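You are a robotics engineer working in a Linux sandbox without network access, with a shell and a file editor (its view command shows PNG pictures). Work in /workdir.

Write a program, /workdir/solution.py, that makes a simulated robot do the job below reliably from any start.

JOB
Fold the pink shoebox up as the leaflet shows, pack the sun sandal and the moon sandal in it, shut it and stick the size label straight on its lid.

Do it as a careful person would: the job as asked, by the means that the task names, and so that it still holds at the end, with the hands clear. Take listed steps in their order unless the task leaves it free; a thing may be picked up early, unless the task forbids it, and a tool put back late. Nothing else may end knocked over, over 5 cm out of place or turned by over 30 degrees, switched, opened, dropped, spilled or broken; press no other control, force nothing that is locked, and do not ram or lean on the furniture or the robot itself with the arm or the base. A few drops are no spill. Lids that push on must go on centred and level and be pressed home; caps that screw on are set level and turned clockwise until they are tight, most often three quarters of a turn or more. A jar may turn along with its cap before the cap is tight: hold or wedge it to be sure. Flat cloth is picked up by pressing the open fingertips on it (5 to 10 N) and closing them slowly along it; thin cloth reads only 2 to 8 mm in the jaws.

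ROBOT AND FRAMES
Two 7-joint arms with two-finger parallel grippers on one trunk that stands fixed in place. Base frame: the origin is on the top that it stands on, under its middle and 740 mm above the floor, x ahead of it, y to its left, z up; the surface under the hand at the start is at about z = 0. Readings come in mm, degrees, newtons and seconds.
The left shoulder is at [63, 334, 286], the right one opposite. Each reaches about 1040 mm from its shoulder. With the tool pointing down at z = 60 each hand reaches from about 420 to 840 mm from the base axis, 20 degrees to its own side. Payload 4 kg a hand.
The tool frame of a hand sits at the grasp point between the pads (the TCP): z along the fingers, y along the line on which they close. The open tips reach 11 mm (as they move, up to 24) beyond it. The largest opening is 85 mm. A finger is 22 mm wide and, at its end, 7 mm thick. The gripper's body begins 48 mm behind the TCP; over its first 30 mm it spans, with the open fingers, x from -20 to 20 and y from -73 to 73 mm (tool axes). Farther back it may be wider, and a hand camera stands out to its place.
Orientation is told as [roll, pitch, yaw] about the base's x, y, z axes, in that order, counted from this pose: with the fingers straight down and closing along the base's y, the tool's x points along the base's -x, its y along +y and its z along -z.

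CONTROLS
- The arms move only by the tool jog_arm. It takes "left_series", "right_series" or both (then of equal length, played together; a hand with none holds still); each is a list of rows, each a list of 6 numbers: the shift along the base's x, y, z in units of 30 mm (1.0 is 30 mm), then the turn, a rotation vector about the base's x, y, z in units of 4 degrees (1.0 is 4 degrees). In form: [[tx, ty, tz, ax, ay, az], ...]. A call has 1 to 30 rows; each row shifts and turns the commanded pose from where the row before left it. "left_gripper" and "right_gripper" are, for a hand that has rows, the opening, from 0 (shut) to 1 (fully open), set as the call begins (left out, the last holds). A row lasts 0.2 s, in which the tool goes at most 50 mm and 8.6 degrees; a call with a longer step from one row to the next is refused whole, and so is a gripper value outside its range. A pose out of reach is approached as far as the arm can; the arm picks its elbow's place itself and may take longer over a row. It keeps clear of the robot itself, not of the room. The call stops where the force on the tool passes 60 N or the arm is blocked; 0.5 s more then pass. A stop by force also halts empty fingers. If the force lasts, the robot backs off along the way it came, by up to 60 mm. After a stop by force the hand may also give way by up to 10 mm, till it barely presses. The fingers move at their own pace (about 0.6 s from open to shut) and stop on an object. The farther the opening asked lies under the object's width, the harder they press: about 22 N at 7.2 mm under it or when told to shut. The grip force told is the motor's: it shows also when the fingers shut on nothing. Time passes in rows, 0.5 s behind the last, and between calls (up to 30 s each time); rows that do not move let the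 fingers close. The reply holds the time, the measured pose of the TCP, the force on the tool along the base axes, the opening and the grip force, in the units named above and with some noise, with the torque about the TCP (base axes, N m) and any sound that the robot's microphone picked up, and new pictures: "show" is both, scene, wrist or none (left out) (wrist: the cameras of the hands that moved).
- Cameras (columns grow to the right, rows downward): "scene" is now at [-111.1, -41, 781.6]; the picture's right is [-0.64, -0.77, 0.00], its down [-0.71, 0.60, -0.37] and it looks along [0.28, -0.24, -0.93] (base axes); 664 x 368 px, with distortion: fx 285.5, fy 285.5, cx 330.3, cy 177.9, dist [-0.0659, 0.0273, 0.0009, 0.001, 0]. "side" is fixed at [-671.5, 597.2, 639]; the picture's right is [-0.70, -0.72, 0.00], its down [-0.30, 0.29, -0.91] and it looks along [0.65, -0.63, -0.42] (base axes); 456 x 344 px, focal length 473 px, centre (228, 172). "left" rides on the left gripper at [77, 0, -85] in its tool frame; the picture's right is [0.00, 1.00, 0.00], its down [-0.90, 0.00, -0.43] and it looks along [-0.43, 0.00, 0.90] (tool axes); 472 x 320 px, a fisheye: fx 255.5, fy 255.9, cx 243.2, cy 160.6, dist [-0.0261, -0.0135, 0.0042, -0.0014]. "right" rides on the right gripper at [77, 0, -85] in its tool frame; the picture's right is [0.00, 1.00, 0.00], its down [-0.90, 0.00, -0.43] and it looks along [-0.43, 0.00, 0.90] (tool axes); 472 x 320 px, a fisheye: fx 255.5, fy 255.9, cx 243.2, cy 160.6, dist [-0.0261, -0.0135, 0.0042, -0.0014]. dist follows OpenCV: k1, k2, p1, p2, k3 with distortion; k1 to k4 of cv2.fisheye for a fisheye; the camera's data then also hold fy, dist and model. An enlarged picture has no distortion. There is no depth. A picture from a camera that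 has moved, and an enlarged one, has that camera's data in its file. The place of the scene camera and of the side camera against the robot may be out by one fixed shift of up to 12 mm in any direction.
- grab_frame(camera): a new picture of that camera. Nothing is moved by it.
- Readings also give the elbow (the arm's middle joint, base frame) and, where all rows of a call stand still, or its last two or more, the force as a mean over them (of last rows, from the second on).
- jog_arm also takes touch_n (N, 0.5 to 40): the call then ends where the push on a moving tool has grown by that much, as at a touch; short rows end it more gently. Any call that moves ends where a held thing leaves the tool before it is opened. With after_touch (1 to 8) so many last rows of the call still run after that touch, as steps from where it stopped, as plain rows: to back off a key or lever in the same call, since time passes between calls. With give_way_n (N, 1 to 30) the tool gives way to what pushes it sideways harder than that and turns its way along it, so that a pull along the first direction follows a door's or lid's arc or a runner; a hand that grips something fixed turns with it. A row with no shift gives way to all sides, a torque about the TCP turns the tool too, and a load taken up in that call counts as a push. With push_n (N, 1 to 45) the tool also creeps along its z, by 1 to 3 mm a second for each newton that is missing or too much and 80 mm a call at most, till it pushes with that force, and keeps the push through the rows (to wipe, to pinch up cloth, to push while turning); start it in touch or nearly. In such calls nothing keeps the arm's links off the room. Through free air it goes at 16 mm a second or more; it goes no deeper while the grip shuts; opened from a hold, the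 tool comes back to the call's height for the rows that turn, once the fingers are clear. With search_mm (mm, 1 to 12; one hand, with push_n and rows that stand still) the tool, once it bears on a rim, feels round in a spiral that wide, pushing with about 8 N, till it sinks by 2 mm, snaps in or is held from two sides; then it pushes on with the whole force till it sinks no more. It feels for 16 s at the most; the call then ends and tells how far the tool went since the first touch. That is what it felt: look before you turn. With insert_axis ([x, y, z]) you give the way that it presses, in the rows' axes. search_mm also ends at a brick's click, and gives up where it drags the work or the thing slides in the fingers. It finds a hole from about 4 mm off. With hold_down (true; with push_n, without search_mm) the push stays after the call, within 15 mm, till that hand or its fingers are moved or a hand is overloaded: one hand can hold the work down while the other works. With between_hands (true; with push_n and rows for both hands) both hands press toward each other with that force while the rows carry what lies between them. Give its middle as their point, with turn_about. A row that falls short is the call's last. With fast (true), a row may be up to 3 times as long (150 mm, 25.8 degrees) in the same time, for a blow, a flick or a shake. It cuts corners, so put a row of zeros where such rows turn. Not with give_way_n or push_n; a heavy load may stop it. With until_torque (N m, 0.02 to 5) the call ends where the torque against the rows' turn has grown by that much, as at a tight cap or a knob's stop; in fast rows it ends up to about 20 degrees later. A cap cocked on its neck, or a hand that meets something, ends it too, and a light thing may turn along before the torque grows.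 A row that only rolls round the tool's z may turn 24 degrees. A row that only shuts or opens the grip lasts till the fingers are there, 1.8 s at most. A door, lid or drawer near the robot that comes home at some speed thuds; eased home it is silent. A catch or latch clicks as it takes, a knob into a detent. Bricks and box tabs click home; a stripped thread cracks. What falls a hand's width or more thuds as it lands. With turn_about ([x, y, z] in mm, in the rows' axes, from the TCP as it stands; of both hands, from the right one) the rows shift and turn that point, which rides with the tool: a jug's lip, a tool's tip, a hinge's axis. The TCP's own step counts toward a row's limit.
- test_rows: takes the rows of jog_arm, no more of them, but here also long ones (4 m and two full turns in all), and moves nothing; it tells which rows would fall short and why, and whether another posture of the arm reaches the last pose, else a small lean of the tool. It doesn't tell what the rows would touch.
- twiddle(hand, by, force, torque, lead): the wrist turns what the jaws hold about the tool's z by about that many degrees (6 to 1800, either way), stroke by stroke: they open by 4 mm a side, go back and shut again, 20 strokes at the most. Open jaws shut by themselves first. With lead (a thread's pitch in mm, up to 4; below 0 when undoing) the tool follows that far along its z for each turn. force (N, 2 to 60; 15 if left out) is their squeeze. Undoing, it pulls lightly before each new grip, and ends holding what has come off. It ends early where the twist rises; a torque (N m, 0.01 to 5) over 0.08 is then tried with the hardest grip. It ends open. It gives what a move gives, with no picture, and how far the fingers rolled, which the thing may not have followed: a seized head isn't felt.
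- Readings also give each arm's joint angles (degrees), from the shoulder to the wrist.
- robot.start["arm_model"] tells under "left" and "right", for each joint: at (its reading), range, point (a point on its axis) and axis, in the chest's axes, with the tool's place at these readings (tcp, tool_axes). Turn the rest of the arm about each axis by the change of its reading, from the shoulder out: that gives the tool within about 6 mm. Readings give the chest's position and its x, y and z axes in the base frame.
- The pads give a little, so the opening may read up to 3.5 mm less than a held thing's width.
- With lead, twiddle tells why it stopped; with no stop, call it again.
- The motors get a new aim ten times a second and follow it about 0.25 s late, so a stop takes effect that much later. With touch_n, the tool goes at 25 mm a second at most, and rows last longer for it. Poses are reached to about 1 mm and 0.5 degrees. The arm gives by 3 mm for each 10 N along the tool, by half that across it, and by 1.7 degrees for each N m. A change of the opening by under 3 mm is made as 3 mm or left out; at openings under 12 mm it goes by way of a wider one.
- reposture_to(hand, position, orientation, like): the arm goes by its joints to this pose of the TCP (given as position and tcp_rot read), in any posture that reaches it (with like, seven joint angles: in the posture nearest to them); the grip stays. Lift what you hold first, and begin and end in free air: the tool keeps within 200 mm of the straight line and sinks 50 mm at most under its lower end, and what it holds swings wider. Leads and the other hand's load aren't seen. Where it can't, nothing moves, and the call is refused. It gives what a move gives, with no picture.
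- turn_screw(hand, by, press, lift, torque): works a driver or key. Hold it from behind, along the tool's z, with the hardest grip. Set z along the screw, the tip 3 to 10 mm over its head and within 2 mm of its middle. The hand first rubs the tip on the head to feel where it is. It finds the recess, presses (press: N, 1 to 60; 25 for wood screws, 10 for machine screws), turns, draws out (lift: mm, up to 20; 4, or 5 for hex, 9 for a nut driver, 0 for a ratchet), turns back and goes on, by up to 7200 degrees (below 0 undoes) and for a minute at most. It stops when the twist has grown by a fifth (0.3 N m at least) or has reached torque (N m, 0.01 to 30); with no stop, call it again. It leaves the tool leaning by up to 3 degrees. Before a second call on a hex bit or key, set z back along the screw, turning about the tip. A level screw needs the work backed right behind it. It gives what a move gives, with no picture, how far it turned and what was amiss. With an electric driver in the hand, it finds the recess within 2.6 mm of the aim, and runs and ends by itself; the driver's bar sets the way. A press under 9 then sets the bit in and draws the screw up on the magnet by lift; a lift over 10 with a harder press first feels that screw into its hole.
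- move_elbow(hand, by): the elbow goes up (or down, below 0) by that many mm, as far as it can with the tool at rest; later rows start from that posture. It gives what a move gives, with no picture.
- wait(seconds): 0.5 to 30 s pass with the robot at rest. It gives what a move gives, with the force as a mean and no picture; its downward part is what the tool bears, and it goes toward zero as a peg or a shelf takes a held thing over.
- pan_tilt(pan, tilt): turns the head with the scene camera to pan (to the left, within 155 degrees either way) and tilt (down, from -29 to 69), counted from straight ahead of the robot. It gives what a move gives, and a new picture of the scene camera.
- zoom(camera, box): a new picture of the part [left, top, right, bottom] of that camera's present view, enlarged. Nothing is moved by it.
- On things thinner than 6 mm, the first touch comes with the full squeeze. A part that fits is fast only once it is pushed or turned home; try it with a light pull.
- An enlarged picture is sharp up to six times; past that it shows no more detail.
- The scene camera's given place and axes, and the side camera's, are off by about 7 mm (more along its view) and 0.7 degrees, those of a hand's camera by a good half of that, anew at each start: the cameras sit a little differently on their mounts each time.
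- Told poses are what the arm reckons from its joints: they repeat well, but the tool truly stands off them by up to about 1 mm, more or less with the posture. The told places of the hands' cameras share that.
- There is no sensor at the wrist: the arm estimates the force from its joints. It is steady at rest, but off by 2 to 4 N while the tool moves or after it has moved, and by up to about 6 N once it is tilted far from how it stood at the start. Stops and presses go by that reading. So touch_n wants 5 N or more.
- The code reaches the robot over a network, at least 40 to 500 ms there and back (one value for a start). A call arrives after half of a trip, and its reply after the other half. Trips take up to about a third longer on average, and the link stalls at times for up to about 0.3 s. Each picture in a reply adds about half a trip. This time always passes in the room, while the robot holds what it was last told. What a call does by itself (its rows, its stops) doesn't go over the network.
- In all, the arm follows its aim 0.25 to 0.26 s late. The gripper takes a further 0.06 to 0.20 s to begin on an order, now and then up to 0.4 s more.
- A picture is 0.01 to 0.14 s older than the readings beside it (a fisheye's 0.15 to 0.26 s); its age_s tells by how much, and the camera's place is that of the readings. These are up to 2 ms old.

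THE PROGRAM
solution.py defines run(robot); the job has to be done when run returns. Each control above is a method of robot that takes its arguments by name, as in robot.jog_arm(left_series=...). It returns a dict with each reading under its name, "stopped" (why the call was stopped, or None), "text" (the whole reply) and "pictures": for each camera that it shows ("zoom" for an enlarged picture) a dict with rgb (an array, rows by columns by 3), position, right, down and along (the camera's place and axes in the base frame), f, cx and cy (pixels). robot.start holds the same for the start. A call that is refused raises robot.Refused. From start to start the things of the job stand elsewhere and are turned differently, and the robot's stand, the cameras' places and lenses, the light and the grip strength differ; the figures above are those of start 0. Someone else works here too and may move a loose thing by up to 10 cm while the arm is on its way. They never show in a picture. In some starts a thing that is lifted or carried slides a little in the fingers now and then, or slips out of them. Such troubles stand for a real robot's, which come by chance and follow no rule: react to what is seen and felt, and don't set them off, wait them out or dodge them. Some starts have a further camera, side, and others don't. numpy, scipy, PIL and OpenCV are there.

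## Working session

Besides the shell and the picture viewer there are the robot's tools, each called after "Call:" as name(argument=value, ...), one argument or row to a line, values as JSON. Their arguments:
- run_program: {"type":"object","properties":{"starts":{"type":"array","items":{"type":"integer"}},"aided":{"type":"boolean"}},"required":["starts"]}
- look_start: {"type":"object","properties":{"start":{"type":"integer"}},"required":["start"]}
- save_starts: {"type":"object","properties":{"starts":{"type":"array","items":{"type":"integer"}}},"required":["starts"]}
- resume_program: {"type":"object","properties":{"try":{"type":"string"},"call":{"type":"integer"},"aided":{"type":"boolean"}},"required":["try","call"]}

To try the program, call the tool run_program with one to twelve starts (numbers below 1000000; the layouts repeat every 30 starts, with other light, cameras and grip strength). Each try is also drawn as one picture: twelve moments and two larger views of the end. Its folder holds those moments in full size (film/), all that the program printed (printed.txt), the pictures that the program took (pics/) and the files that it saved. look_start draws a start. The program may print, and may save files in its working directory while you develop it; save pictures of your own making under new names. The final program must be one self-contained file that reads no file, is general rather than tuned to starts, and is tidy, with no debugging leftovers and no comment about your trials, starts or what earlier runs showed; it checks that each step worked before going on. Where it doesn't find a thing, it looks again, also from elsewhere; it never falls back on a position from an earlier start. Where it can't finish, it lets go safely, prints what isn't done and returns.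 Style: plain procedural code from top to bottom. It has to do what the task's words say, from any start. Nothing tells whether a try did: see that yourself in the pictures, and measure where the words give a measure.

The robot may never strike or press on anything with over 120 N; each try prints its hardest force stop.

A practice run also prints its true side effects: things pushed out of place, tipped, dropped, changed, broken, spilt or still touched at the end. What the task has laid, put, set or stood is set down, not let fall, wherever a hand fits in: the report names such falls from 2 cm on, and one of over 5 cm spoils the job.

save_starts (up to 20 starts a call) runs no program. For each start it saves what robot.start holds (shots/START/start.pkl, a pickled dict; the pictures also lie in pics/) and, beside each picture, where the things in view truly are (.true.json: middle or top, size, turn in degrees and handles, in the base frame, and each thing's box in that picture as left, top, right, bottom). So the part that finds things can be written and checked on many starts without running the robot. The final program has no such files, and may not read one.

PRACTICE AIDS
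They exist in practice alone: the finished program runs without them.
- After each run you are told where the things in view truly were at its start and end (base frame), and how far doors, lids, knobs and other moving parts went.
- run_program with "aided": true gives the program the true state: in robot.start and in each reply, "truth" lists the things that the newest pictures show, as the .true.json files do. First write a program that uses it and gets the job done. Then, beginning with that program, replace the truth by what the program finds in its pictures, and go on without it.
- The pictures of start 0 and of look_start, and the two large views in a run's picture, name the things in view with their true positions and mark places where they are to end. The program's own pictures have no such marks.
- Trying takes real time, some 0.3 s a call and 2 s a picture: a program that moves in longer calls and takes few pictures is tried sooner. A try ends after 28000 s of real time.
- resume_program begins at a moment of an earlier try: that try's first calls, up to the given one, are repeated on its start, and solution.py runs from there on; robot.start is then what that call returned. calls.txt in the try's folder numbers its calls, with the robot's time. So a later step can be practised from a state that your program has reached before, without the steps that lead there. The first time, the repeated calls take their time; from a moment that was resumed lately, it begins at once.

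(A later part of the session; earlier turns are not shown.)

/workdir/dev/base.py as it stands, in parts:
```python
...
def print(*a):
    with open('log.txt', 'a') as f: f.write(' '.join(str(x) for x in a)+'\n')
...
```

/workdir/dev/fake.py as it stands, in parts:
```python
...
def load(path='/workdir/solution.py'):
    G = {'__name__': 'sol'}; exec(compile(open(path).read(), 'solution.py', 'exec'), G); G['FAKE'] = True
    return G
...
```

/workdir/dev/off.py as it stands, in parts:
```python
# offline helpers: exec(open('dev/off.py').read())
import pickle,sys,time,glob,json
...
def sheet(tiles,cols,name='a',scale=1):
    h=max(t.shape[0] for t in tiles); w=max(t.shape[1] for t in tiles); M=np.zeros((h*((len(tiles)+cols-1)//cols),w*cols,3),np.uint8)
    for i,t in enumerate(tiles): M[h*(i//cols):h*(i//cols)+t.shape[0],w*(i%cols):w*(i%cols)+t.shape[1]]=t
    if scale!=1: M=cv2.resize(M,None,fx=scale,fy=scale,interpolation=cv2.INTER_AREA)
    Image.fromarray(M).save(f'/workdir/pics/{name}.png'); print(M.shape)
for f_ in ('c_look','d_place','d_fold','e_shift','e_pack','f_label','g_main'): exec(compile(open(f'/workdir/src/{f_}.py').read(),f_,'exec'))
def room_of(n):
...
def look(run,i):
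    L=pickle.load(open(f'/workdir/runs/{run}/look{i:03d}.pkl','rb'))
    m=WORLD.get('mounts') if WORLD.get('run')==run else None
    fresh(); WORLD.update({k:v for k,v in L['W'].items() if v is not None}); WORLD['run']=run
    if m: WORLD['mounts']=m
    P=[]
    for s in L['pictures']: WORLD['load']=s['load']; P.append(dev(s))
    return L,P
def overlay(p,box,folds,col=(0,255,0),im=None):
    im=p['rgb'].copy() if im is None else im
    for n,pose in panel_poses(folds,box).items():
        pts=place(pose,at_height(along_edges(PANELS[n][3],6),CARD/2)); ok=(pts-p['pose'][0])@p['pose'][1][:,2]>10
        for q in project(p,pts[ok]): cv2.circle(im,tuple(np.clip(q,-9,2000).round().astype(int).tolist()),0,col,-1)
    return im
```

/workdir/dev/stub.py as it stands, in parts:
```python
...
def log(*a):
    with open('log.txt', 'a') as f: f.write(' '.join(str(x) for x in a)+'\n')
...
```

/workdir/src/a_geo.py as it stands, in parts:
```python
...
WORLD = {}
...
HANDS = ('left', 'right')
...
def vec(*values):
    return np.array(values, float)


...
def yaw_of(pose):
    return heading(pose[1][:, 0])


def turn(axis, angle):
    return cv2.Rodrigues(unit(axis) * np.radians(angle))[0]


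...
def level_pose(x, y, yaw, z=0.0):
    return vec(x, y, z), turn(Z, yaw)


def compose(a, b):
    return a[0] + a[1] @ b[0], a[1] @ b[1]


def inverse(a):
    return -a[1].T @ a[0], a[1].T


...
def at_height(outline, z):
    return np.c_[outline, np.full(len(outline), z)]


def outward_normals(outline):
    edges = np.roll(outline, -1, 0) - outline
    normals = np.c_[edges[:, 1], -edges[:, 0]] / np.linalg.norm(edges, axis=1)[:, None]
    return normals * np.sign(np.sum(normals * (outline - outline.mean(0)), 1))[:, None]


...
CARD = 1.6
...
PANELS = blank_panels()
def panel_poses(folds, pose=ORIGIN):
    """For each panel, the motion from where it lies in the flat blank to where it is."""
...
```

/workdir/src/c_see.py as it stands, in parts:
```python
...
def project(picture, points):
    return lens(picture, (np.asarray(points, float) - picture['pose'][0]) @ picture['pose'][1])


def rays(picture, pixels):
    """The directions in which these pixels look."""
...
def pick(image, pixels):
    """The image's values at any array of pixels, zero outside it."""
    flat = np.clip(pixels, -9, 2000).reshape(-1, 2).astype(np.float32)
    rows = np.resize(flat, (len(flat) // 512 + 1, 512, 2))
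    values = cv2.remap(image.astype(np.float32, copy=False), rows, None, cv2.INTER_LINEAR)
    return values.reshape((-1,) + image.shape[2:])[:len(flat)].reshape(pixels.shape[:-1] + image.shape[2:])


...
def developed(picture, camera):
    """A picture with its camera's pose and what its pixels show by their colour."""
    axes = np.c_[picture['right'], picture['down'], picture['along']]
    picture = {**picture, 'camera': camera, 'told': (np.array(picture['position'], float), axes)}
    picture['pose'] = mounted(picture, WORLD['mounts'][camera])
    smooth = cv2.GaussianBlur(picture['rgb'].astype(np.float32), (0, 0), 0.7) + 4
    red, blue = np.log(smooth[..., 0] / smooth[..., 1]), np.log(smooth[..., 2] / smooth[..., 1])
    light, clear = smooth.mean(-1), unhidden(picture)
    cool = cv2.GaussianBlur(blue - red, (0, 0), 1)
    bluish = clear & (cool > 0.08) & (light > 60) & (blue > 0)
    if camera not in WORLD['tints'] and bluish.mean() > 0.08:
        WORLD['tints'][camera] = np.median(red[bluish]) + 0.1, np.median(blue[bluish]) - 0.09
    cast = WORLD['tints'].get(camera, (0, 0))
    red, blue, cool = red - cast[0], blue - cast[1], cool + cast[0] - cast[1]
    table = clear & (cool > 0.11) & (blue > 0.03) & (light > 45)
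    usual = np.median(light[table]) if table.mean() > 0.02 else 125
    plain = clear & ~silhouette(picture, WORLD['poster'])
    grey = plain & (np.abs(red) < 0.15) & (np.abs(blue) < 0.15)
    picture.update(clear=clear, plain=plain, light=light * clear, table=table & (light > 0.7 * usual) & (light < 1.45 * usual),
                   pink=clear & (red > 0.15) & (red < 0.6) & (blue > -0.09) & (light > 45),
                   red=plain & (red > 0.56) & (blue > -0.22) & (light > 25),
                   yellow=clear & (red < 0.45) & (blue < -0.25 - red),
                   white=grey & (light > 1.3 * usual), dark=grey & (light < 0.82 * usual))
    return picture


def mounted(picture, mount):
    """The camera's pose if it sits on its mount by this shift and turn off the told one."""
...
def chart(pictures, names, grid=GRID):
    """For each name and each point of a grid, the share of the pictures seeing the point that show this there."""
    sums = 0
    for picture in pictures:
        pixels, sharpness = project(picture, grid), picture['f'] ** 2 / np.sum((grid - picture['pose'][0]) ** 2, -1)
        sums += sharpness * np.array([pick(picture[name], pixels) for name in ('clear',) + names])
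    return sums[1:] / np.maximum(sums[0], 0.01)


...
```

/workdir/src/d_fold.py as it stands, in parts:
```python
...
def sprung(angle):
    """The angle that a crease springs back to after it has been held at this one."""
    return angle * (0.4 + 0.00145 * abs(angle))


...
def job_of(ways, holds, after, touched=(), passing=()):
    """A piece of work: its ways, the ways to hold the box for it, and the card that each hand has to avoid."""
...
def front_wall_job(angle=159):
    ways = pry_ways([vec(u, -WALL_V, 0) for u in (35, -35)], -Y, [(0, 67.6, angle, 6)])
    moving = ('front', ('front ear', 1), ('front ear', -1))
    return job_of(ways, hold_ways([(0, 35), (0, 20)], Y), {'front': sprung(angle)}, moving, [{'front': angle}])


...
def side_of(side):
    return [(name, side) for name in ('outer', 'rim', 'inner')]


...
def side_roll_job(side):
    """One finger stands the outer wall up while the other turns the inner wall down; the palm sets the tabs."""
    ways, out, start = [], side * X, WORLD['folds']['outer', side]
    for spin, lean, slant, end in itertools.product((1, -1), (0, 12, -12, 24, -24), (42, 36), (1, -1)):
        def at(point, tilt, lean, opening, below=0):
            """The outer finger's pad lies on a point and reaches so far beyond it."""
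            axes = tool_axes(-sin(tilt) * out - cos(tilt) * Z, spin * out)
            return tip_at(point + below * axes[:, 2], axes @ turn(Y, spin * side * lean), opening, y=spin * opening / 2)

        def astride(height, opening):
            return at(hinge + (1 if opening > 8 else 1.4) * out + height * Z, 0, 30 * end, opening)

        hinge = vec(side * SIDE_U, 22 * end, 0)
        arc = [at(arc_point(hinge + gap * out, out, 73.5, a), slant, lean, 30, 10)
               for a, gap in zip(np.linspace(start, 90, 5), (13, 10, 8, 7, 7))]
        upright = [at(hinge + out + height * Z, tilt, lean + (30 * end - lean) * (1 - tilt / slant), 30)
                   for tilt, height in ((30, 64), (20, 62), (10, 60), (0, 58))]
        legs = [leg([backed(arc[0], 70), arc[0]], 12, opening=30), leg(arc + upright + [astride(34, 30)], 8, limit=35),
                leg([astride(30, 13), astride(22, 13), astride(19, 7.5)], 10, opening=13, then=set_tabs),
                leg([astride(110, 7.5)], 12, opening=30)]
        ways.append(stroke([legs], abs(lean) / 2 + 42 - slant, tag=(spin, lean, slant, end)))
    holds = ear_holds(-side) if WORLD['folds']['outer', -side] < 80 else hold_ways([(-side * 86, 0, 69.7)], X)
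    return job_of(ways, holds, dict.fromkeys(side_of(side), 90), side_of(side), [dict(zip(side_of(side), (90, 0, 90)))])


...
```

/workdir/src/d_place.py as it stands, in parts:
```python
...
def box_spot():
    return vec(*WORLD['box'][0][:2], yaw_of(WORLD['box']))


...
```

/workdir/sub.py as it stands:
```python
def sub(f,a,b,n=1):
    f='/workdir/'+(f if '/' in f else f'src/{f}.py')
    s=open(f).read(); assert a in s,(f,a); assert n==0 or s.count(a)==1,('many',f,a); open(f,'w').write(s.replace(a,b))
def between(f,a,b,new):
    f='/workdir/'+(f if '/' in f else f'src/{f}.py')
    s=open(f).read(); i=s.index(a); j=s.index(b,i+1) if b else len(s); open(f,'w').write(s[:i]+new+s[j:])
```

View /workdir/pics/a.png

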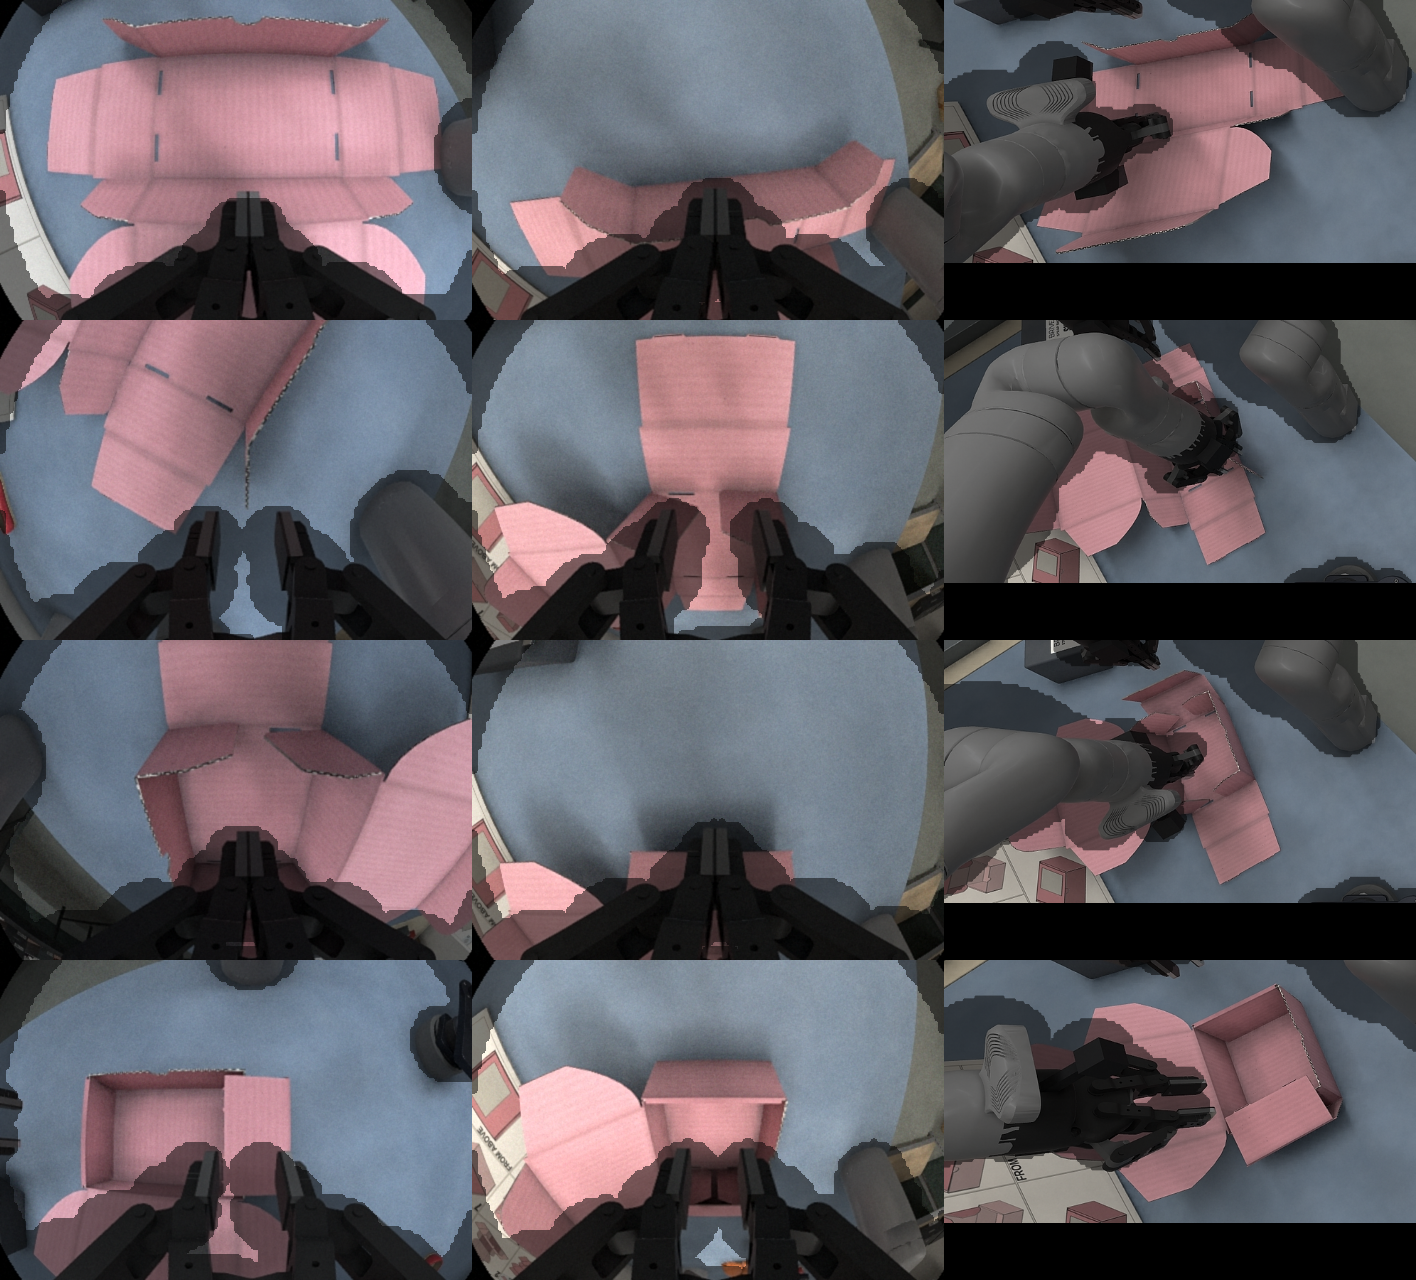

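```bash
cd /workdir && cat > src/c_fit.py <<'EOF'
# ---------------------------------------------------------------- fitting the box to pictures
# A state is the box's x, y and yaw, the angle of each fold, and each camera's shift and turn on its mount.

FOLDS, CAMERAS = list(PANELS)[1:], ('scene',) + HANDS
SHAPE = 3 + len(FOLDS)
CORNERS = np.array([at_height(np.pad(panel[3], ((0, 8 - len(panel[3])), (0, 0)), 'edge'), CARD / 2) for panel in PANELS.values()])


def hangs_on(name, fold):
    return name is not None and (name == fold or hangs_on(PANELS[name][0], fold))


def edge_marks():
    """Points along the edges of all panels: the panel's number, the point, and the edge's outward normal."""
    marks = []
    for number, (_, _, _, outline) in enumerate(PANELS.values()):
        for a, b, normal in zip(outline, np.roll(outline, -1, 0), outward_normals(outline)):
            count = int(np.linalg.norm(b - a) / 8)
            marks += [(number, *(a + (i + 0.5) / count * (b - a)), CARD / 2, *normal, 0) for i in range(count)]
    marks = np.array(marks)
    return marks[:, 0].astype(int), marks[:, 1:4], marks[:, 4:]


CARRIES = np.array([[hangs_on(name, fold) for fold in FOLDS] for name in PANELS])
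MARK_PANELS, MARKS, MARK_NORMALS = edge_marks()


def shape_of(state):
    """The origin, axes and corners of all panels in a state."""
    poses = panel_poses(dict(zip(FOLDS, state[3:])), level_pose(*state[:3])).values()
    origins, axes = np.array([pose[0] for pose in poses]), np.array([pose[1] for pose in poses])
    return origins, axes, origins[:, None] + CORNERS @ np.swapaxes(axes, 1, 2)


def cast(shape, eye, sights):
    """The panel that each line of sight meets first, and how far off; infinitely far if it meets none."""
    corners, normals = shape[2] - eye, shape[1][..., 2]
    fans = np.cross(corners, np.roll(corners, -1, 1))
    fans *= np.sign(np.sum(fans.sum(1) * corners[:, 0], 1))[:, None, None]
    sights = np.float32(sights.T)
    inside = (np.float32(fans).reshape(-1, 3) @ sights).reshape(len(fans), 8, -1).min(1) >= 0
    nearness = inside * (np.float32(normals / np.sum(normals * corners[:, 0], 1)[:, None]) @ sights)
    return nearness.argmax(0), 1 / np.maximum(nearness.max(0), 1e-9)


def sampled(picture):
    """Lines of sight on and round the pink in a picture, with how much each speaks for card and its shade."""
    step = picture['rgb'].shape[1] // 90
    rows, columns = np.nonzero(cv2.dilate(np.uint8(picture['pink'][2::step, 2::step]), np.ones((17, 17))))
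    rows, columns = (2 + step * values[picture['card'][2 + step * rows, 2 + step * columns] != 0] for values in (rows, columns))
    return picture['pose'][0], rays(picture, np.c_[columns, rows]), picture['card'][rows, columns], picture['shade'][rows, columns]


def misfit(state, views):
    """How many lines of sight speak against a state by their colour, and how many by their uneven shade."""
    shape, wrong, uneven = shape_of(state), 0, 0
    for eye, sights, card, shade in views:
        panel, far = cast(shape, eye, sights)
        wrong += np.abs(card) @ ((far < 5000) != (card > 0))
        both = (far < 5000) & (card > 0)
        panel, shade = panel[both], shade[both]
        means = np.bincount(panel, shade) / np.maximum(np.bincount(panel), 1)
        uneven += np.minimum(6 * (shade - means[panel]) ** 2, 0.8).sum()
    return wrong, uneven


def climb(state, spread, views):
    """Search round a state, by steps from its spread down to small ones. Returns the cost and the state found."""
    def cost(trial):
        return sum(misfit(trial, views)) + 4 * np.log1p(((trial - start)[:SHAPE] / spread) ** 2).sum()

    start, moves = state, np.eye(len(state))[:SHAPE]
    moves[2] = np.r_[np.radians(60) * turn(Z, state[2])[:2, 0], 1, 0 * state[3:]] / 3
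    sizes = list(spread * np.r_[1, 1, 3, np.ones(len(FOLDS))])
    for i, name in enumerate(FOLDS):
        if name in ('lid', 'tuck') or name[0] == 'inner':
            parent = 3 + i - 1 - (name[0] == 'inner')
            moves = np.vstack([moves, moves[parent] - moves[3 + i]])
            sizes.append(sizes[parent])
    least = cost(state)
    for step in (48, 24, 12, 6, 3):
        for _ in range(4):
            before = least
            for change in moves[np.array(sizes) >= max(4, 0.7 * step)]:
                for trial in (state + step * change, state - step * change):
                    if (value := cost(trial)) < least:
                        least, state = value, trial
                        break
            if least == before:
                break
    return least, state


def edge_errors(state, picture, reach):
    """How many pixels each visible edge point is off the edge in the picture, its weight, and how that changes
    with the box's part of the state and with the camera's mount."""
    origins, axes, _ = shape = shape_of(state)
    eye, camera = picture['pose']
    normals, outward = axes[MARK_PANELS, :, 2], (axes[MARK_PANELS] @ MARK_NORMALS[..., None])[..., 0]
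    points = origins[MARK_PANELS] + (axes[MARK_PANELS] @ MARKS[..., None])[..., 0]
    points += CARD / 2 * np.sign(np.sum((eye - points) * normals, 1))[:, None] * normals
    far, pixels = np.linalg.norm(points - eye, axis=1), project(picture, points)
    slopes = np.stack([project(picture, points + 0.5 * axis) - project(picture, points - 0.5 * axis) for axis in (X, Y, Z)], -1)
    aside = np.cross(np.cross(normals, outward), points - eye)
    aside *= (np.sign(np.sum(aside * outward, 1)) / np.linalg.norm(aside, axis=1))[:, None]
    along = (slopes @ np.cross(normals, outward)[..., None])[..., 0]
    stretch = np.linalg.norm(along, axis=1) + 1e-9
    along /= stretch[:, None]
    across = along[:, ::-1] * (1, -1)
    across *= np.sign(np.einsum('ij,ijk,ik->i', across, slopes, aside))[:, None]
    beyond, gap = cast(shape, eye, (points + 3 * aside - eye) / far[:, None])
    shown = (cast(shape, eye, (points - eye) / far[:, None])[1] > far - 3) & (gap > far - 8)
    shown &= (gap > far + 12) | (np.abs(np.sum(normals * axes[beyond, :, 2], 1)) < 0.8)
    shown &= (pick(picture['sharp'], pixels) > 0.99) & ((points - eye) @ camera[:, 2] > 0.5 * far)
    points, pixels, along, across, slopes, outline = (v[shown] for v in (points, pixels, along, across, slopes, gap > 5000))
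    offsets = np.arange(-reach - 3, reach + 4)
    strip = pixels[:, None, None] + offsets[:, None, None] * across[:, None, None] + vec(-2, 0, 2)[:, None] * along[:, None, None]
    rosy, shade, sharp = (pick(picture[name], strip) for name in ('rosy', 'shade', 'sharp'))
    paler = (rosy[:, :-2] - rosy[:, 2:]).mean(-1)
    strength = np.where(outline[:, None], paler, np.abs(shade[:, :-2] - shade[:, 2:]).mean(-1) / 2 + np.abs(paler) / 2)
    strength = ndimage.gaussian_filter1d(strength, 0.7, axis=1)
    a, b, c = strength[:, :-2], strength[:, 1:-1], strength[:, 2:]
    merit = np.where((b > a) & (b >= c), np.clip(b / 0.08 - 0.25, 0, 1), 0) * (sharp.min(-1)[:, 2:-2] > 0.99)
    best = np.arange(len(b)), np.argmax(merit * (1 + 2 * b) / (1 + (offsets[2:-2] / reach) ** 2), 1)
    errors = offsets[2:-2][best[1]] + 0.5 * (c - a)[best] / np.maximum((2 * b - a - c)[best], 1e-6)
    pulls = np.einsum('ij,ijk->ik', across, slopes)
    hinges = np.array([(origins[i] + axes[i] @ PANELS[name][1], axes[i] @ PANELS[name][2]) for i, name in enumerate(FOLDS, 1)])
    moments = np.radians(np.cross(points, pulls))
    by_box = np.c_[pulls[:, :2], np.radians(np.cross(points - origins[0], pulls))[:, 2],
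                   CARRIES[MARK_PANELS[shown]] * (moments @ hinges[:, 1].T + np.radians(pulls) @ np.cross(hinges[:, 0], hinges[:, 1]).T)]
    by_mount = -np.c_[pulls @ camera, np.radians(np.cross(points - eye, pulls)) @ camera]
    scatter = 0.6 + 0.5 * np.linalg.norm(pulls, axis=1)
    weights = merit[best] * np.minimum(stretch[shown], 1) * np.where(outline, 1, 0.5) / (3 * scatter) ** 2
    return errors, weights / (1 + (errors / (scatter + reach / 4)) ** 2) ** 2, by_box, by_mount


def polish(state, guess, doubts, pictures, reaches):
    """Bring the edges of a state onto those in the pictures, near a guess. Returns the state and its covariance.
    Each picture's camera may also stand a little off by itself, as the arm's joints do not tell its place exactly."""
    count = len(state)
    state, guess = (np.r_[values, np.zeros(6 * len(pictures))] for values in (state, guess))
    firmness = np.diag(np.r_[np.zeros(count), np.tile(np.repeat((0.6, 0.1), 3), len(pictures)) ** -2.0])
    firmness[:count, :count] = np.linalg.inv(doubts)
    for reach in reaches:
        normal, pull = firmness.copy(), firmness @ (guess - state)
        for i, picture in enumerate(pictures):
            mount, own = SHAPE + 6 * CAMERAS.index(picture['camera']) + np.arange(6), count + 6 * i + np.arange(6)
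            picture['pose'] = mounted(picture, state[mount] + state[own])
            errors, weights, by_box, by_mount = edge_errors(state, picture, reach)
            jacobian = np.zeros((len(errors), len(state)))
            jacobian[:, :SHAPE], jacobian[:, mount], jacobian[:, own] = by_box, by_mount, by_mount
            normal += jacobian.T * weights @ jacobian
            pull += jacobian.T @ (weights * errors)
        state = state + np.linalg.solve(normal, pull)
    return state[:count], np.linalg.inv(normal)[:count, :count]


def present_state(folds):
    return np.r_[box_spot(), [folds[name] for name in FOLDS], np.ravel([WORLD['mounts'][camera] for camera in CAMERAS])]


def fit_box(pictures, earlier, doubt):
    """Fit the box to pictures; its folds may be as expected or as they were earlier. Returns whether it fits."""
    pictures = [picture for picture in pictures if picture['pink'].sum() > 500]
    views = [sampled(picture) for picture in pictures]
    pink, guess = sum(np.sum(view[2] > 0) for view in views), present_state(WORLD['folds'])
    worked = np.abs(guess - present_state(earlier))[3:SHAPE] > 0
    loose = np.where(worked, 20, np.where(CARRIES[1:] @ worked, 10, np.where(np.abs(guess[3:SHAPE]) > 10, 2.5, 0.7)))
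    for doubt, loose in ((doubt, loose), (max(doubt, 50), np.maximum(loose, 4 * np.minimum(loose, 3)))):
        spread = np.r_[doubt, doubt, doubt / 3, loose]
        starts = [guess, present_state(earlier)][:1 + worked.any()]
        state = min((climb(start, spread, views) for start in starts), key=lambda found: found[0])[1]
        spread = np.r_[np.maximum(spread, np.abs(state - guess)[:SHAPE]), np.repeat((1, 0.1, 0.1, 0.02, 0.1, 0.02), 3)]
        state, doubts = polish(state, guess, WORLD['doubts'] + np.diag(spread ** 2), pictures, (12, 12, 8, 5, 3, 3))
        WORLD['misfit'] = misfit(state, [sampled(picture) for picture in pictures])[0] / max(pink, 1)
        if pink > 300 and WORLD['misfit'] < 0.07:
            WORLD.update(box=level_pose(*state[:3]), doubts=doubts, mounts=dict(zip(CAMERAS, state[SHAPE:].reshape(3, 6))))
            WORLD['folds'].update(zip(FOLDS, state[3:SHAPE]))
            return True
    return False


def fit_blank(pictures):
    WORLD['doubts'] = np.diag(np.r_[np.zeros(SHAPE), np.repeat((8, 0.7, 3, 0.4, 3, 0.4), 3)] ** 2)
    return fit_box(pictures, WORLD['folds'], 20)
EOF
python3 - <<'EOF'
from sub import *
sub('c_see',"pick(picture[name], pixels) for name in ('clear',)","pick(picture[name] * picture['clear'], pixels) for name in ('clear',)")
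sub('c_see',"light=light * clear,","light=light,")
sub('c_see',"pink=clear & (red > 0.15)","pink=(red > 0.15)")
sub('c_see',"""    return picture


def mounted""","""    unknown = ~clear & ~picture['pink'] & ~((cool > 0.14) & (blue > 0.04) & (light > 50))
    sandal = cv2.dilate(np.uint8(picture['red'] & (red > 0.65) | picture['yellow']), np.ones((7, 7))) > 0
    unknown = cv2.morphologyEx(np.uint8(unknown), cv2.MORPH_OPEN, np.ones((5, 5))) | sandal
    picture.update(card=np.where(unknown, 0, np.where(picture['pink'], 1, np.where(cool > 0.11, -1, -0.4))),
                   sharp=np.float32(cv2.dilate(unknown, np.ones((7, 7)), borderType=cv2.BORDER_CONSTANT, borderValue=1) == 0),
                   rosy=np.clip(red, -0.1, 0.4), shade=np.log(light))
    return picture


def mounted""")
sub('c_see',"cast = WORLD['tints'].get(camera, (0, 0))\n    red, blue, cool = red - cast[0], blue - cast[1], cool + cast[0] - cast[1]","tint = WORLD['tints'].get(camera, (0, 0))\n    red, blue, cool = red - tint[0], blue - tint[1], cool + tint[0] - tint[1]")
sub('dev/off.py',"('c_look',","('c_fit','c_look',")
EOF
cat > dev/fit.py <<'EOF'
# replay the recorded looks: python3 dev/fit.py run [-v] [show ids]
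exec(open('dev/off.py').read())
def short(n): return n if isinstance(n, str) else ''.join(w[0] for w in n[0].split())+'+-'[n[1] < 0]
run=sys.argv[1]; V='-v' in sys.argv; show=[int(a) for a in sys.argv[2:] if a.isdigit()]; tiles=[]; doubts=None; E=[]; F=[]; cpu=0
for f in sorted(glob.glob(f'runs/{run}/look*.pkl')):
    i=int(f[-7:-4])
    if show and i>max(show): break
    if pickle.load(open(f,'rb'))['kind'] not in('box','blank'): continue
    t=time.time(); L,P=look(run,i)
    if doubts is not None: WORLD['doubts']=doubts
    ok=fit_blank(P) if L['kind']=='blank' else fit_box(P,*L['args']); doubts=WORLD['doubts']; t=time.time()-t; cpu+=t
    box,folds=L['true'] or (WORLD['box'],{}); e=compose(inverse(box),WORLD['box']); e=vec(*e[0][:2],yaw_of(e)); sd=np.sqrt(np.diag(doubts)); E.append(e)
    d={k:WORLD['folds'][k]-v for k,v in folds.items()}
    for s in (1,-1):
        if ('rim',s) in d and ('inner',s) in d: d['inner',s]+=d['rim',s]
        d.pop(('rim',s),0)
    F+=list(d.values()); bad=' '.join(f'{short(k)}{v:+.0f}({sd[3+FOLDS.index(k)]:.0f})' for k,v in d.items() if abs(v)>5)
    if V or not ok or bad or np.abs(e*(1,1,2)).max()>2 or i in show: print(i,L['task'],'' if ok else 'FAIL',e,'sd',sd[:3],f"mis{WORLD['misfit']:.3f} {t:.1f}s",bad)
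    if L['kind']=='blank': print('mounts',*WORLD['mounts'].values())
    if i in show:
        for p in P:
            im=p['rgb'].copy(); im[p['card']==0]//=2; im=overlay(p,WORLD['box'],WORLD['folds'],im=im); tiles.append(cv2.resize(im,(574,320)) if p['camera']=='scene' else im)
print('rms',np.sqrt(np.mean(np.square(E),0)).round(2),'mean',np.mean(E,0),'fold rms %.2f'%np.sqrt(np.mean(np.square(F))),'n',len(E),'cpu %.0f'%cpu,'mounts',*WORLD['mounts'].values())
if tiles: sheet(tiles,3)
EOF
export OPENBLAS_NUM_THREADS=1; (python3 dev/fit.py 059_start0 > /tmp/f0.txt 2>&1 &); python3 dev/fit.py 059_start5 -v; sleep 20; cat /tmp/f0.txt
```

```text
2 survey  [-1.2 -0.2 -0.3] sd [0.8 0.7 0.3] mis0.039 0.1s 
mounts [0. 0. 0. 0. 0. 0.] [-1.  -0.8 -2.3  0.  -0.  -0.1] [ 1.  -0.7  1.8 -0.1  0.1  0.1]
10 tuck_lift  [ 0.4 -0.1  0.1] sd [1.7 1.6 0.4] mis0.058 0.1s 
11 tuck_lift FAIL [-9.7 23.2  7.7] sd [1.7 1.6 0.4] mis0.105 0.2s 
12 tuck_lift  [ 0.2  1.1 -0.2] sd [1.6 1.2 0.3] mis0.021 0.1s 
13 tuck_lift  [-0.5  0.2 -0.2] sd [1.7 1.4 0.4] mis0.069 0.1s 
14 tuck_lift FAIL [ 0.  0. -0.] sd [1.7 1.4 0.4] mis0.242 0.1s 
15 tuck_lift FAIL [-0.7  2.1 -0. ] sd [1.7 1.4 0.4] mis0.177 0.3s tuck+7(1)
16 back_wall  [-0.6  0.9  0.1] sd [1.1 1.  0.3] mis0.058 0.1s 
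17 back_wall  [-1.   0.8 -0.3] sd [1.1 1.  0.3] mis0.057 0.4s 
18 front_wall  [-1.1 -0.6 -0.3] sd [1.  0.9 0.2] mis0.035 0.1s 
19 front_wall  [-1.5 -0.4  0.1] sd [1.  0.8 0.2] mis0.043 0.2s 
20 earfr1 FAIL [0. 0. 0.] sd [1.  0.8 0.2] mis0.108 0.2s 
21 earfr1  [-0.4 -0.  -0.1] sd [1.  0.8 0.2] mis0.068 0.1s 
22 earba1  [ 0.2  0.  -0.2] sd [1.  0.9 0.2] mis0.060 0.1s 
23 earba1  [-0.2 -0.6  0.1] sd [0.9 0.8 0.2] mis0.056 0.1s 
24 earfr-1 FAIL [0. 0. 0.] sd [0.9 0.8 0.2] mis0.076 0.2s 
25 earfr-1 FAIL [-2.2 -0.3  0.4] sd [0.9 0.8 0.2] mis0.118 0.3s 
26 earfr-1  [-0.5 -0.7 -0.1] sd [0.8 0.8 0.2] mis0.067 0.1s 
27 earfr-1  [ 0.6 -0.3 -0.2] sd [0.7 0.8 0.2] mis0.061 0.1s 
28 earba-1 FAIL [ 0.  0. -0.] sd [0.7 0.8 0.2] mis0.080 0.3s 
29 earba-1  [ 0.3  0.1 -0.1] sd [0.7 0.7 0.2] mis0.069 0.1s 
30 side_crease1  [ 1.2  0.  -0. ] sd [0.8 0.8 0.2] mis0.054 0.1s 
31 side_crease1  [ 0.7 -0.4 -0.2] sd [0.8 0.9 0.2] mis0.051 0.2s 
32 side_roll1  [-0.3 -0.3 -0.2] sd [0.7 0.9 0.2] mis0.058 0.1s 
33 side_roll1 FAIL [-0.5 -0.9 -0.6] sd [0.7 0.9 0.2] mis0.075 0.9s back-26(1) fe+-6(3) be+-5(2)
34 side_crease-1  [-0.5 -0.3 -0.3] sd [0.8 0.8 0.2] mis0.050 0.1s 
35 side_crease-1  [-0.7 -0.5 -0.1] sd [0.9 0.9 0.3] mis0.043 0.2s 
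36 side_roll-1 FAIL [0. 0. 0.] sd [0.9 0.9 0.3] mis0.097 0.4s 
37 side_roll-1 FAIL [0.5 0.9 0. ] sd [0.9 0.9 0.3] mis0.070 0.9s o-+39(1) i-+67(13)
38 side_roll-1 FAIL [-2.7 -0.7  0. ] sd [0.9 0.9 0.3] mis0.107 0.4s o-+6(1)
39 side_roll-1 FAIL [ 2.2 -0.2 -0.7] sd [0.9 0.9 0.3] mis0.077 1.0s 
41 packsu FAIL [0.  0.  0.2] sd [0.9 0.9 0.3] mis0.104 0.5s 
43 nudge FAIL [ 0.  0. -0.] sd [0.9 0.9 0.3] mis0.146 0.5s 
44 nudge FAIL [  0.2 -25.1   3.1] sd [0.9 0.9 0.3] mis0.135 0.6s 
rms [1.9 5.9 1.4] mean [-0.5 -0.1  0.2] fold rms 4.22 n 34 cpu 9 mounts [-7.   3.3 -6.3  0.2 -0.1  0.5] [-2.3 -1.1 -3.8 -0.   0.2 -0.2] [ 1.5 -1.3  0.2 -0.2  0.  -0.2]
mounts [0. 0. 0. 0. 0. 0.] [-1.2 -0.5  2.4  0.  -0.1 -0.2] [ 0.2 -2.1  7.1  0.1 -0.   0.1]
16 tuck_lift FAIL [-10.8   7.4  -0.1] sd [1.6 1.4 0.3] mis0.101 0.2s 
19 back_wall FAIL [ 0.  0. -0.] sd [1.1 1.4 0.3] mis0.080 0.2s 
20 back_wall FAIL [ 0.7 -0.7 -0.2] sd [1.1 1.4 0.3] mis0.083 0.2s 
25 front_wall FAIL [ 0.  0. -0.] sd [1.1 1.2 0.2] mis0.093 0.2s 
26 front_wall FAIL [ 0.6 -2.1  7.4] sd [1.1 1.2 0.2] mis0.084 0.3s 
33 earfr1 FAIL [ 0.  0. -0.] sd [1.  0.9 0.2] mis0.071 0.2s 
37 earfr-1 FAIL [ 0.  0. -0.] sd [0.8 0.8 0.2] mis0.103 0.3s 
43 earfr-1  [-0.5  3.4  0.1] sd [1.2 1.4 0.3] mis0.058 0.1s 
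56 side_roll1  [0.5 0.6 0. ] sd [0.8 0.8 0.2] mis0.040 0.9s i+-16(11) be-+9(4)
60 side_roll-1  [-1.   0.5 -0.2] sd [0.8 0.8 0.2] mis0.032 0.2s fe--5(4)
62 packsu  [-2.   1.8 -0.8] sd [1.  1.  0.3] mis0.021 0.1s 
66 nudge FAIL [ 0.  0. -0.] sd [1.  1.1 0.3] mis0.079 0.4s 
67 nudge FAIL [  0.7 -34.9  -0. ] sd [1.  1.1 0.3] mis0.080 0.5s 
69 packmo FAIL [ 0.  0. -0.] sd [1.  1.1 0.3] mis0.120 0.4s 
79 packmo FAIL [-0.4  3.1  0.6] sd [1.  1.1 0.3] mis0.094 0.5s 
80 packmo FAIL [ 0.2 -0.7  0. ] sd [1.  1.1 0.3] mis0.095 0.3s 
81 packmo FAIL [ 0.  0. -0.] sd [1.  1.1 0.3] mis0.108 0.4s 
82 packmo FAIL [10.1  0.7 -0.1] sd [1.  1.1 0.3] mis0.091 0.5s 
rms [2.  4.7 1. ] mean [-0.3 -0.1 -0. ] fold rms 1.00 n 61 cpu 11 mounts [-2.5  8.6 12.6 -0.3  0.2 -0.3] [-1.5 -0.1  2.6 -0.1 -0.3  0.5] [ 0.4 -2.4  8.2  0.  -0.4  0.7]
```

```bash
cd /workdir && python3 - <<'EOF'
from sub import *
sub('dev/fit.py',"im=overlay(p,WORLD['box'],WORLD['folds'],im=im); ","""im=overlay(p,WORLD['box'],WORLD['folds'],im=im)
            if p['pink'].sum()>500:
                v=sampled(p); far=cast(shape_of(present_state(WORLD['folds'])),v[0],v[1])[1]; w=(far<5000)!=(v[2]>0)
                for q,c in zip(project(p,v[0]+100*v[1][w]),v[2][w]): cv2.circle(im,tuple(q.round().astype(int).tolist()),1,(255,255,0) if c>0 else (0,0,255),-1)
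            """)
EOF
python3 dev/fit.py 059_start5 14 20 38 43 | tail -2
```

```text
rms [1.9 4.1 1.4] mean [-0.5  0.7  0.1] fold rms 4.27 n 33 cpu 9 mounts [-7.   3.3 -6.3  0.2 -0.1  0.5] [-2.3 -1.1 -3.8 -0.   0.2 -0.2] [ 1.5 -1.3  0.2 -0.2  0.  -0.2]
(1280, 1722, 3)
```

View /workdir/pics/a.png

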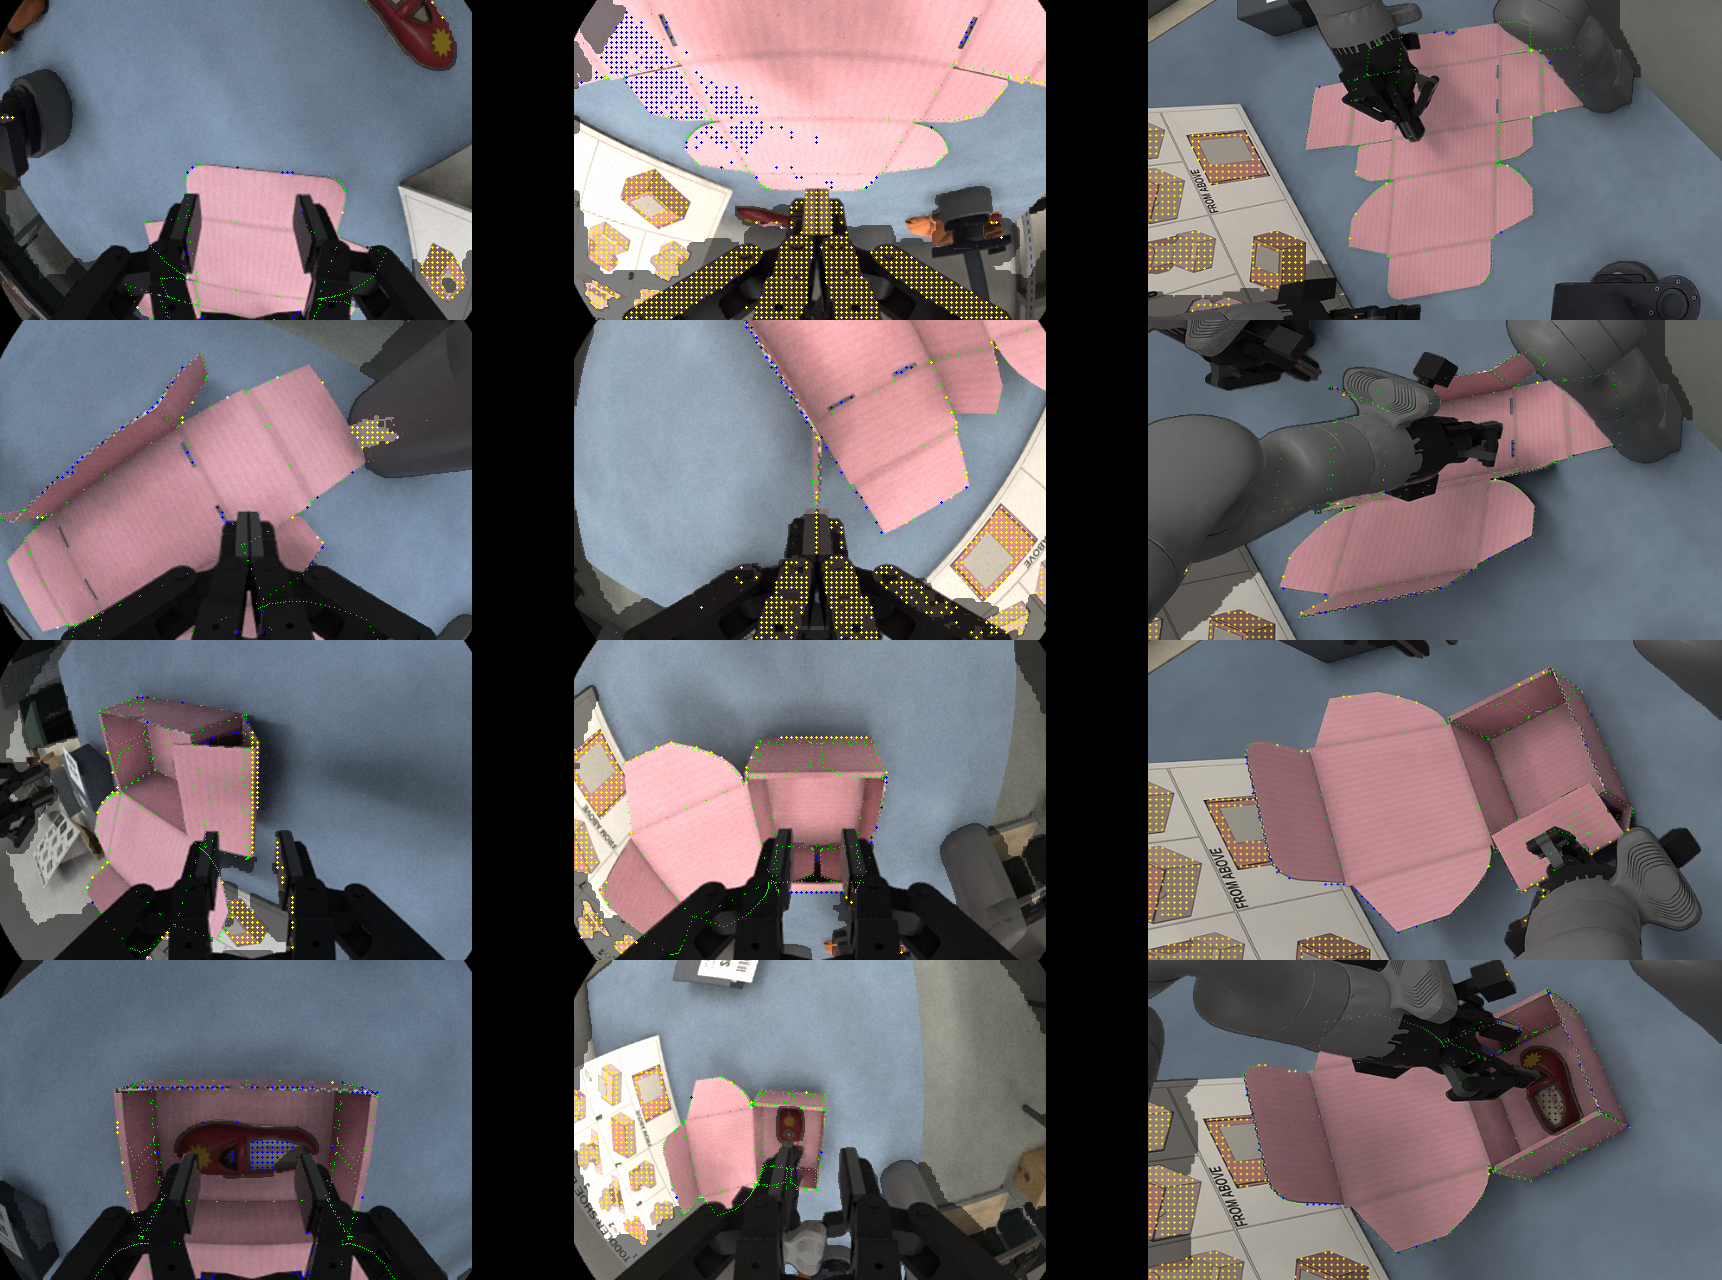

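```bash
cd /workdir && python3 - <<'EOF'
from sub import *
between('c_see',"    picture.update(clear=clear","def mounted",'''    picture.update(clear=clear, plain=plain, light=light, rosy=np.clip(red, -0.1, 0.4), shade=np.log(light),
                   table=table & (light > 0.7 * usual) & (light < 1.45 * usual),
                   pink=(red > np.interp(smooth[..., 0], (240, 256), (0.15, 0.07))) & (red < 0.6) & (blue > -0.09) & (light > 45),
                   red=plain & (red > 0.56) & (blue > -0.22) & (light > 25),
                   yellow=clear & (red < 0.45) & (blue < -0.25 - red),
                   white=grey & (light > 1.3 * usual), dark=grey & (light < 0.82 * usual))
    mark_card(picture, red, (cool > 0.13) & (blue > 0.035) & (light > 50))
    return picture


def mark_card(picture, red, blue):
    """Note how much each pixel speaks for or against card, and where an edge of the card would show."""
    pink, clear = picture['pink'], picture['clear']
    usual = np.median(picture['light'][pink & clear]) if (pink & clear).any() else 200
    pink = np.uint8(pink & (clear | (red > 0.22) & (picture['light'] > 0.5 * usual)))
    labels, _ = ndimage.label(cv2.morphologyEx(pink, cv2.MORPH_OPEN, np.ones((3, 3))))
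    printed = clear & ~picture['plain']
    pink = (np.bincount(labels.ravel(), ~printed.ravel()) > 0.2 * np.bincount(labels.ravel()) + 30)[labels] & (labels > 0)
    sandal = cv2.dilate(np.uint8(picture['red'] & (red > 0.65) | picture['yellow']), np.ones((7, 7)))
    unknown = cv2.morphologyEx(np.uint8(~pink & ~blue & (~clear | picture['pink'])), cv2.MORPH_OPEN, np.ones((5, 5))) | sandal
    picture['card'] = np.where(unknown, 0, np.where(pink, 1, np.where(blue, -1, -0.4)))
    picture['sharp'] = np.float32(cv2.dilate(unknown, np.ones((7, 7)), borderType=cv2.BORDER_CONSTANT, borderValue=1) == 0)


''')
sub('c_fit',"np.uint8(picture['pink'][2::step, 2::step])","np.uint8(picture['card'][2::step, 2::step] > 0)")
sub('c_fit',"if picture['pink'].sum() > 500]","if np.sum(picture['card'] > 0) > 500]")
sub('dev/fit.py',"if p['pink'].sum()>500","if (p['card']>0).sum()>500")
sub('c_fit','''        wrong += np.abs(card) @ ((far < 5000) != (card > 0))
''','''        against = np.abs(card[(far < 5000) != (card > 0)])
        wrong += np.sum(against == 1)
''')
sub('c_fit',"uneven += np.minimum(","uneven += against[against < 1].sum() + np.minimum(")
sub('c_fit',"How many lines of sight speak against a state by their colour, and how many by their uneven shade.","How many lines of sight speak plainly against a state, and how much more by their shade.")
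sub('d_fold',"{'front': sprung(angle)}, moving","{'front': sprung(angle) - 8, moving[1]: -28, moving[2]: -28}, moving")
sub('d_fold',"return job_of(ways, holds, dict.fromkeys(side_of(side), 90), side_of","square = side_of(side) + ['front', 'back', ('front ear', side), ('back ear', side)]\n    return job_of(ways, holds, dict.fromkeys(square, 90), side_of")
sub('dev/fit.py',"    ok=fit_blank","""    if run.startswith('059') and L['kind']=='box':
        f_,s_=WORLD['folds'],L['args'][0]
        if f_['front']!=s_['front']: f_.update({('front ear',1):-28,('front ear',-1):-28})
        for s in (1,-1):
            if f_['outer',s]==90!=s_['outer',s]: f_.update(dict.fromkeys(['front','back',('front ear',s),('back ear',s)],90))
    ok=fit_blank""")
EOF
cat > fit2.sh <<'EOF'
#!/bin/bash
cd /workdir; export OPENBLAS_NUM_THREADS=1
echo "$@" | xargs -n1 -P2 sh -c 'python3 dev/fit.py $0 > /tmp/f_$0.txt 2>&1'; for r in "$@"; do echo $r; cat /tmp/f_$r.txt; done
EOF
chmod +x fit2.sh; ./fit2.sh 059_start5 059_start0
```

```text
059_start5
mounts [0. 0. 0. 0. 0. 0.] [-1.  -0.8 -2.2  0.  -0.  -0.1] [ 1.  -0.7  1.8 -0.1  0.1  0.1]
21 earfr1  [-0.1 -0.1 -0.1] sd [1.  0.8 0.2] mis0.034 0.1s fe++5(4)
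33 side_roll1  [-0.5 -0.4 -0.1] sd [0.8 0.9 0.2] mis0.025 0.8s be++45(7) i+-27(11) be-+23(10)
37 side_roll-1  [-0.2  0.2 -0.1] sd [0.8 0.8 0.2] mis0.031 0.6s be++7(4)
39 side_roll-1  [-0.1 -0.1 -0.4] sd [0.8 0.9 0.2] mis0.037 0.8s fe++6(4) be++6(4) i--11(15)
rms [0.8 0.5 0.2] mean [-0.2 -0.  -0.1] fold rms 3.10 n 34 cpu 6 mounts [-5.2  2.6 -5.6  0.2 -0.2  0.6] [-2.3 -1.1 -3.6 -0.   0.3 -0.3] [ 0.7 -1.2  0.3 -0.2  0.2 -0.3]
059_start0
mounts [0. 0. 0. 0. 0. 0.] [-1.2 -0.4  2.4  0.  -0.1 -0.2] [ 0.2 -2.1  7.1  0.1 -0.   0.1]
26 front_wall  [0.8 2.4 0.1] sd [1.  1.2 0.2] mis0.009 0.1s 
43 earfr-1  [-0.8  3.5  0.1] sd [1.2 1.3 0.3] mis0.014 0.1s 
54 side_roll1  [-1.1 -0.8 -0.2] sd [0.8 0.8 0.2] mis0.005 0.8s fe++16(7) be++22(7) fe-+7(6)
56 side_roll1  [0.5 0.6 0. ] sd [0.8 0.8 0.2] mis0.006 0.7s i+-16(12) be-+8(4)
60 side_roll-1  [-1.1  0.4 -0.2] sd [0.8 0.9 0.2] mis0.007 0.6s fe-+39(32) be-+8(7)
61 packsu  [-0.6 -0.4 -0.3] sd [1.  0.9 0.3] mis0.003 0.1s fe-+5(11)
67 nudge  [-1.5 -0.1 -0. ] sd [0.9 1.2 0.3] mis0.041 0.5s fe++6(3) fe-+6(3)
rms [0.8 1.  0.3] mean [-0.4  0.5 -0.1] fold rms 2.17 n 61 cpu 9 mounts [-1.4  8.  14.3 -0.3  0.1 -0.4] [-1.2 -0.   2.7  0.  -0.3  0.4] [ 0.1 -2.5  7.9  0.1 -0.3  0.7]
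```

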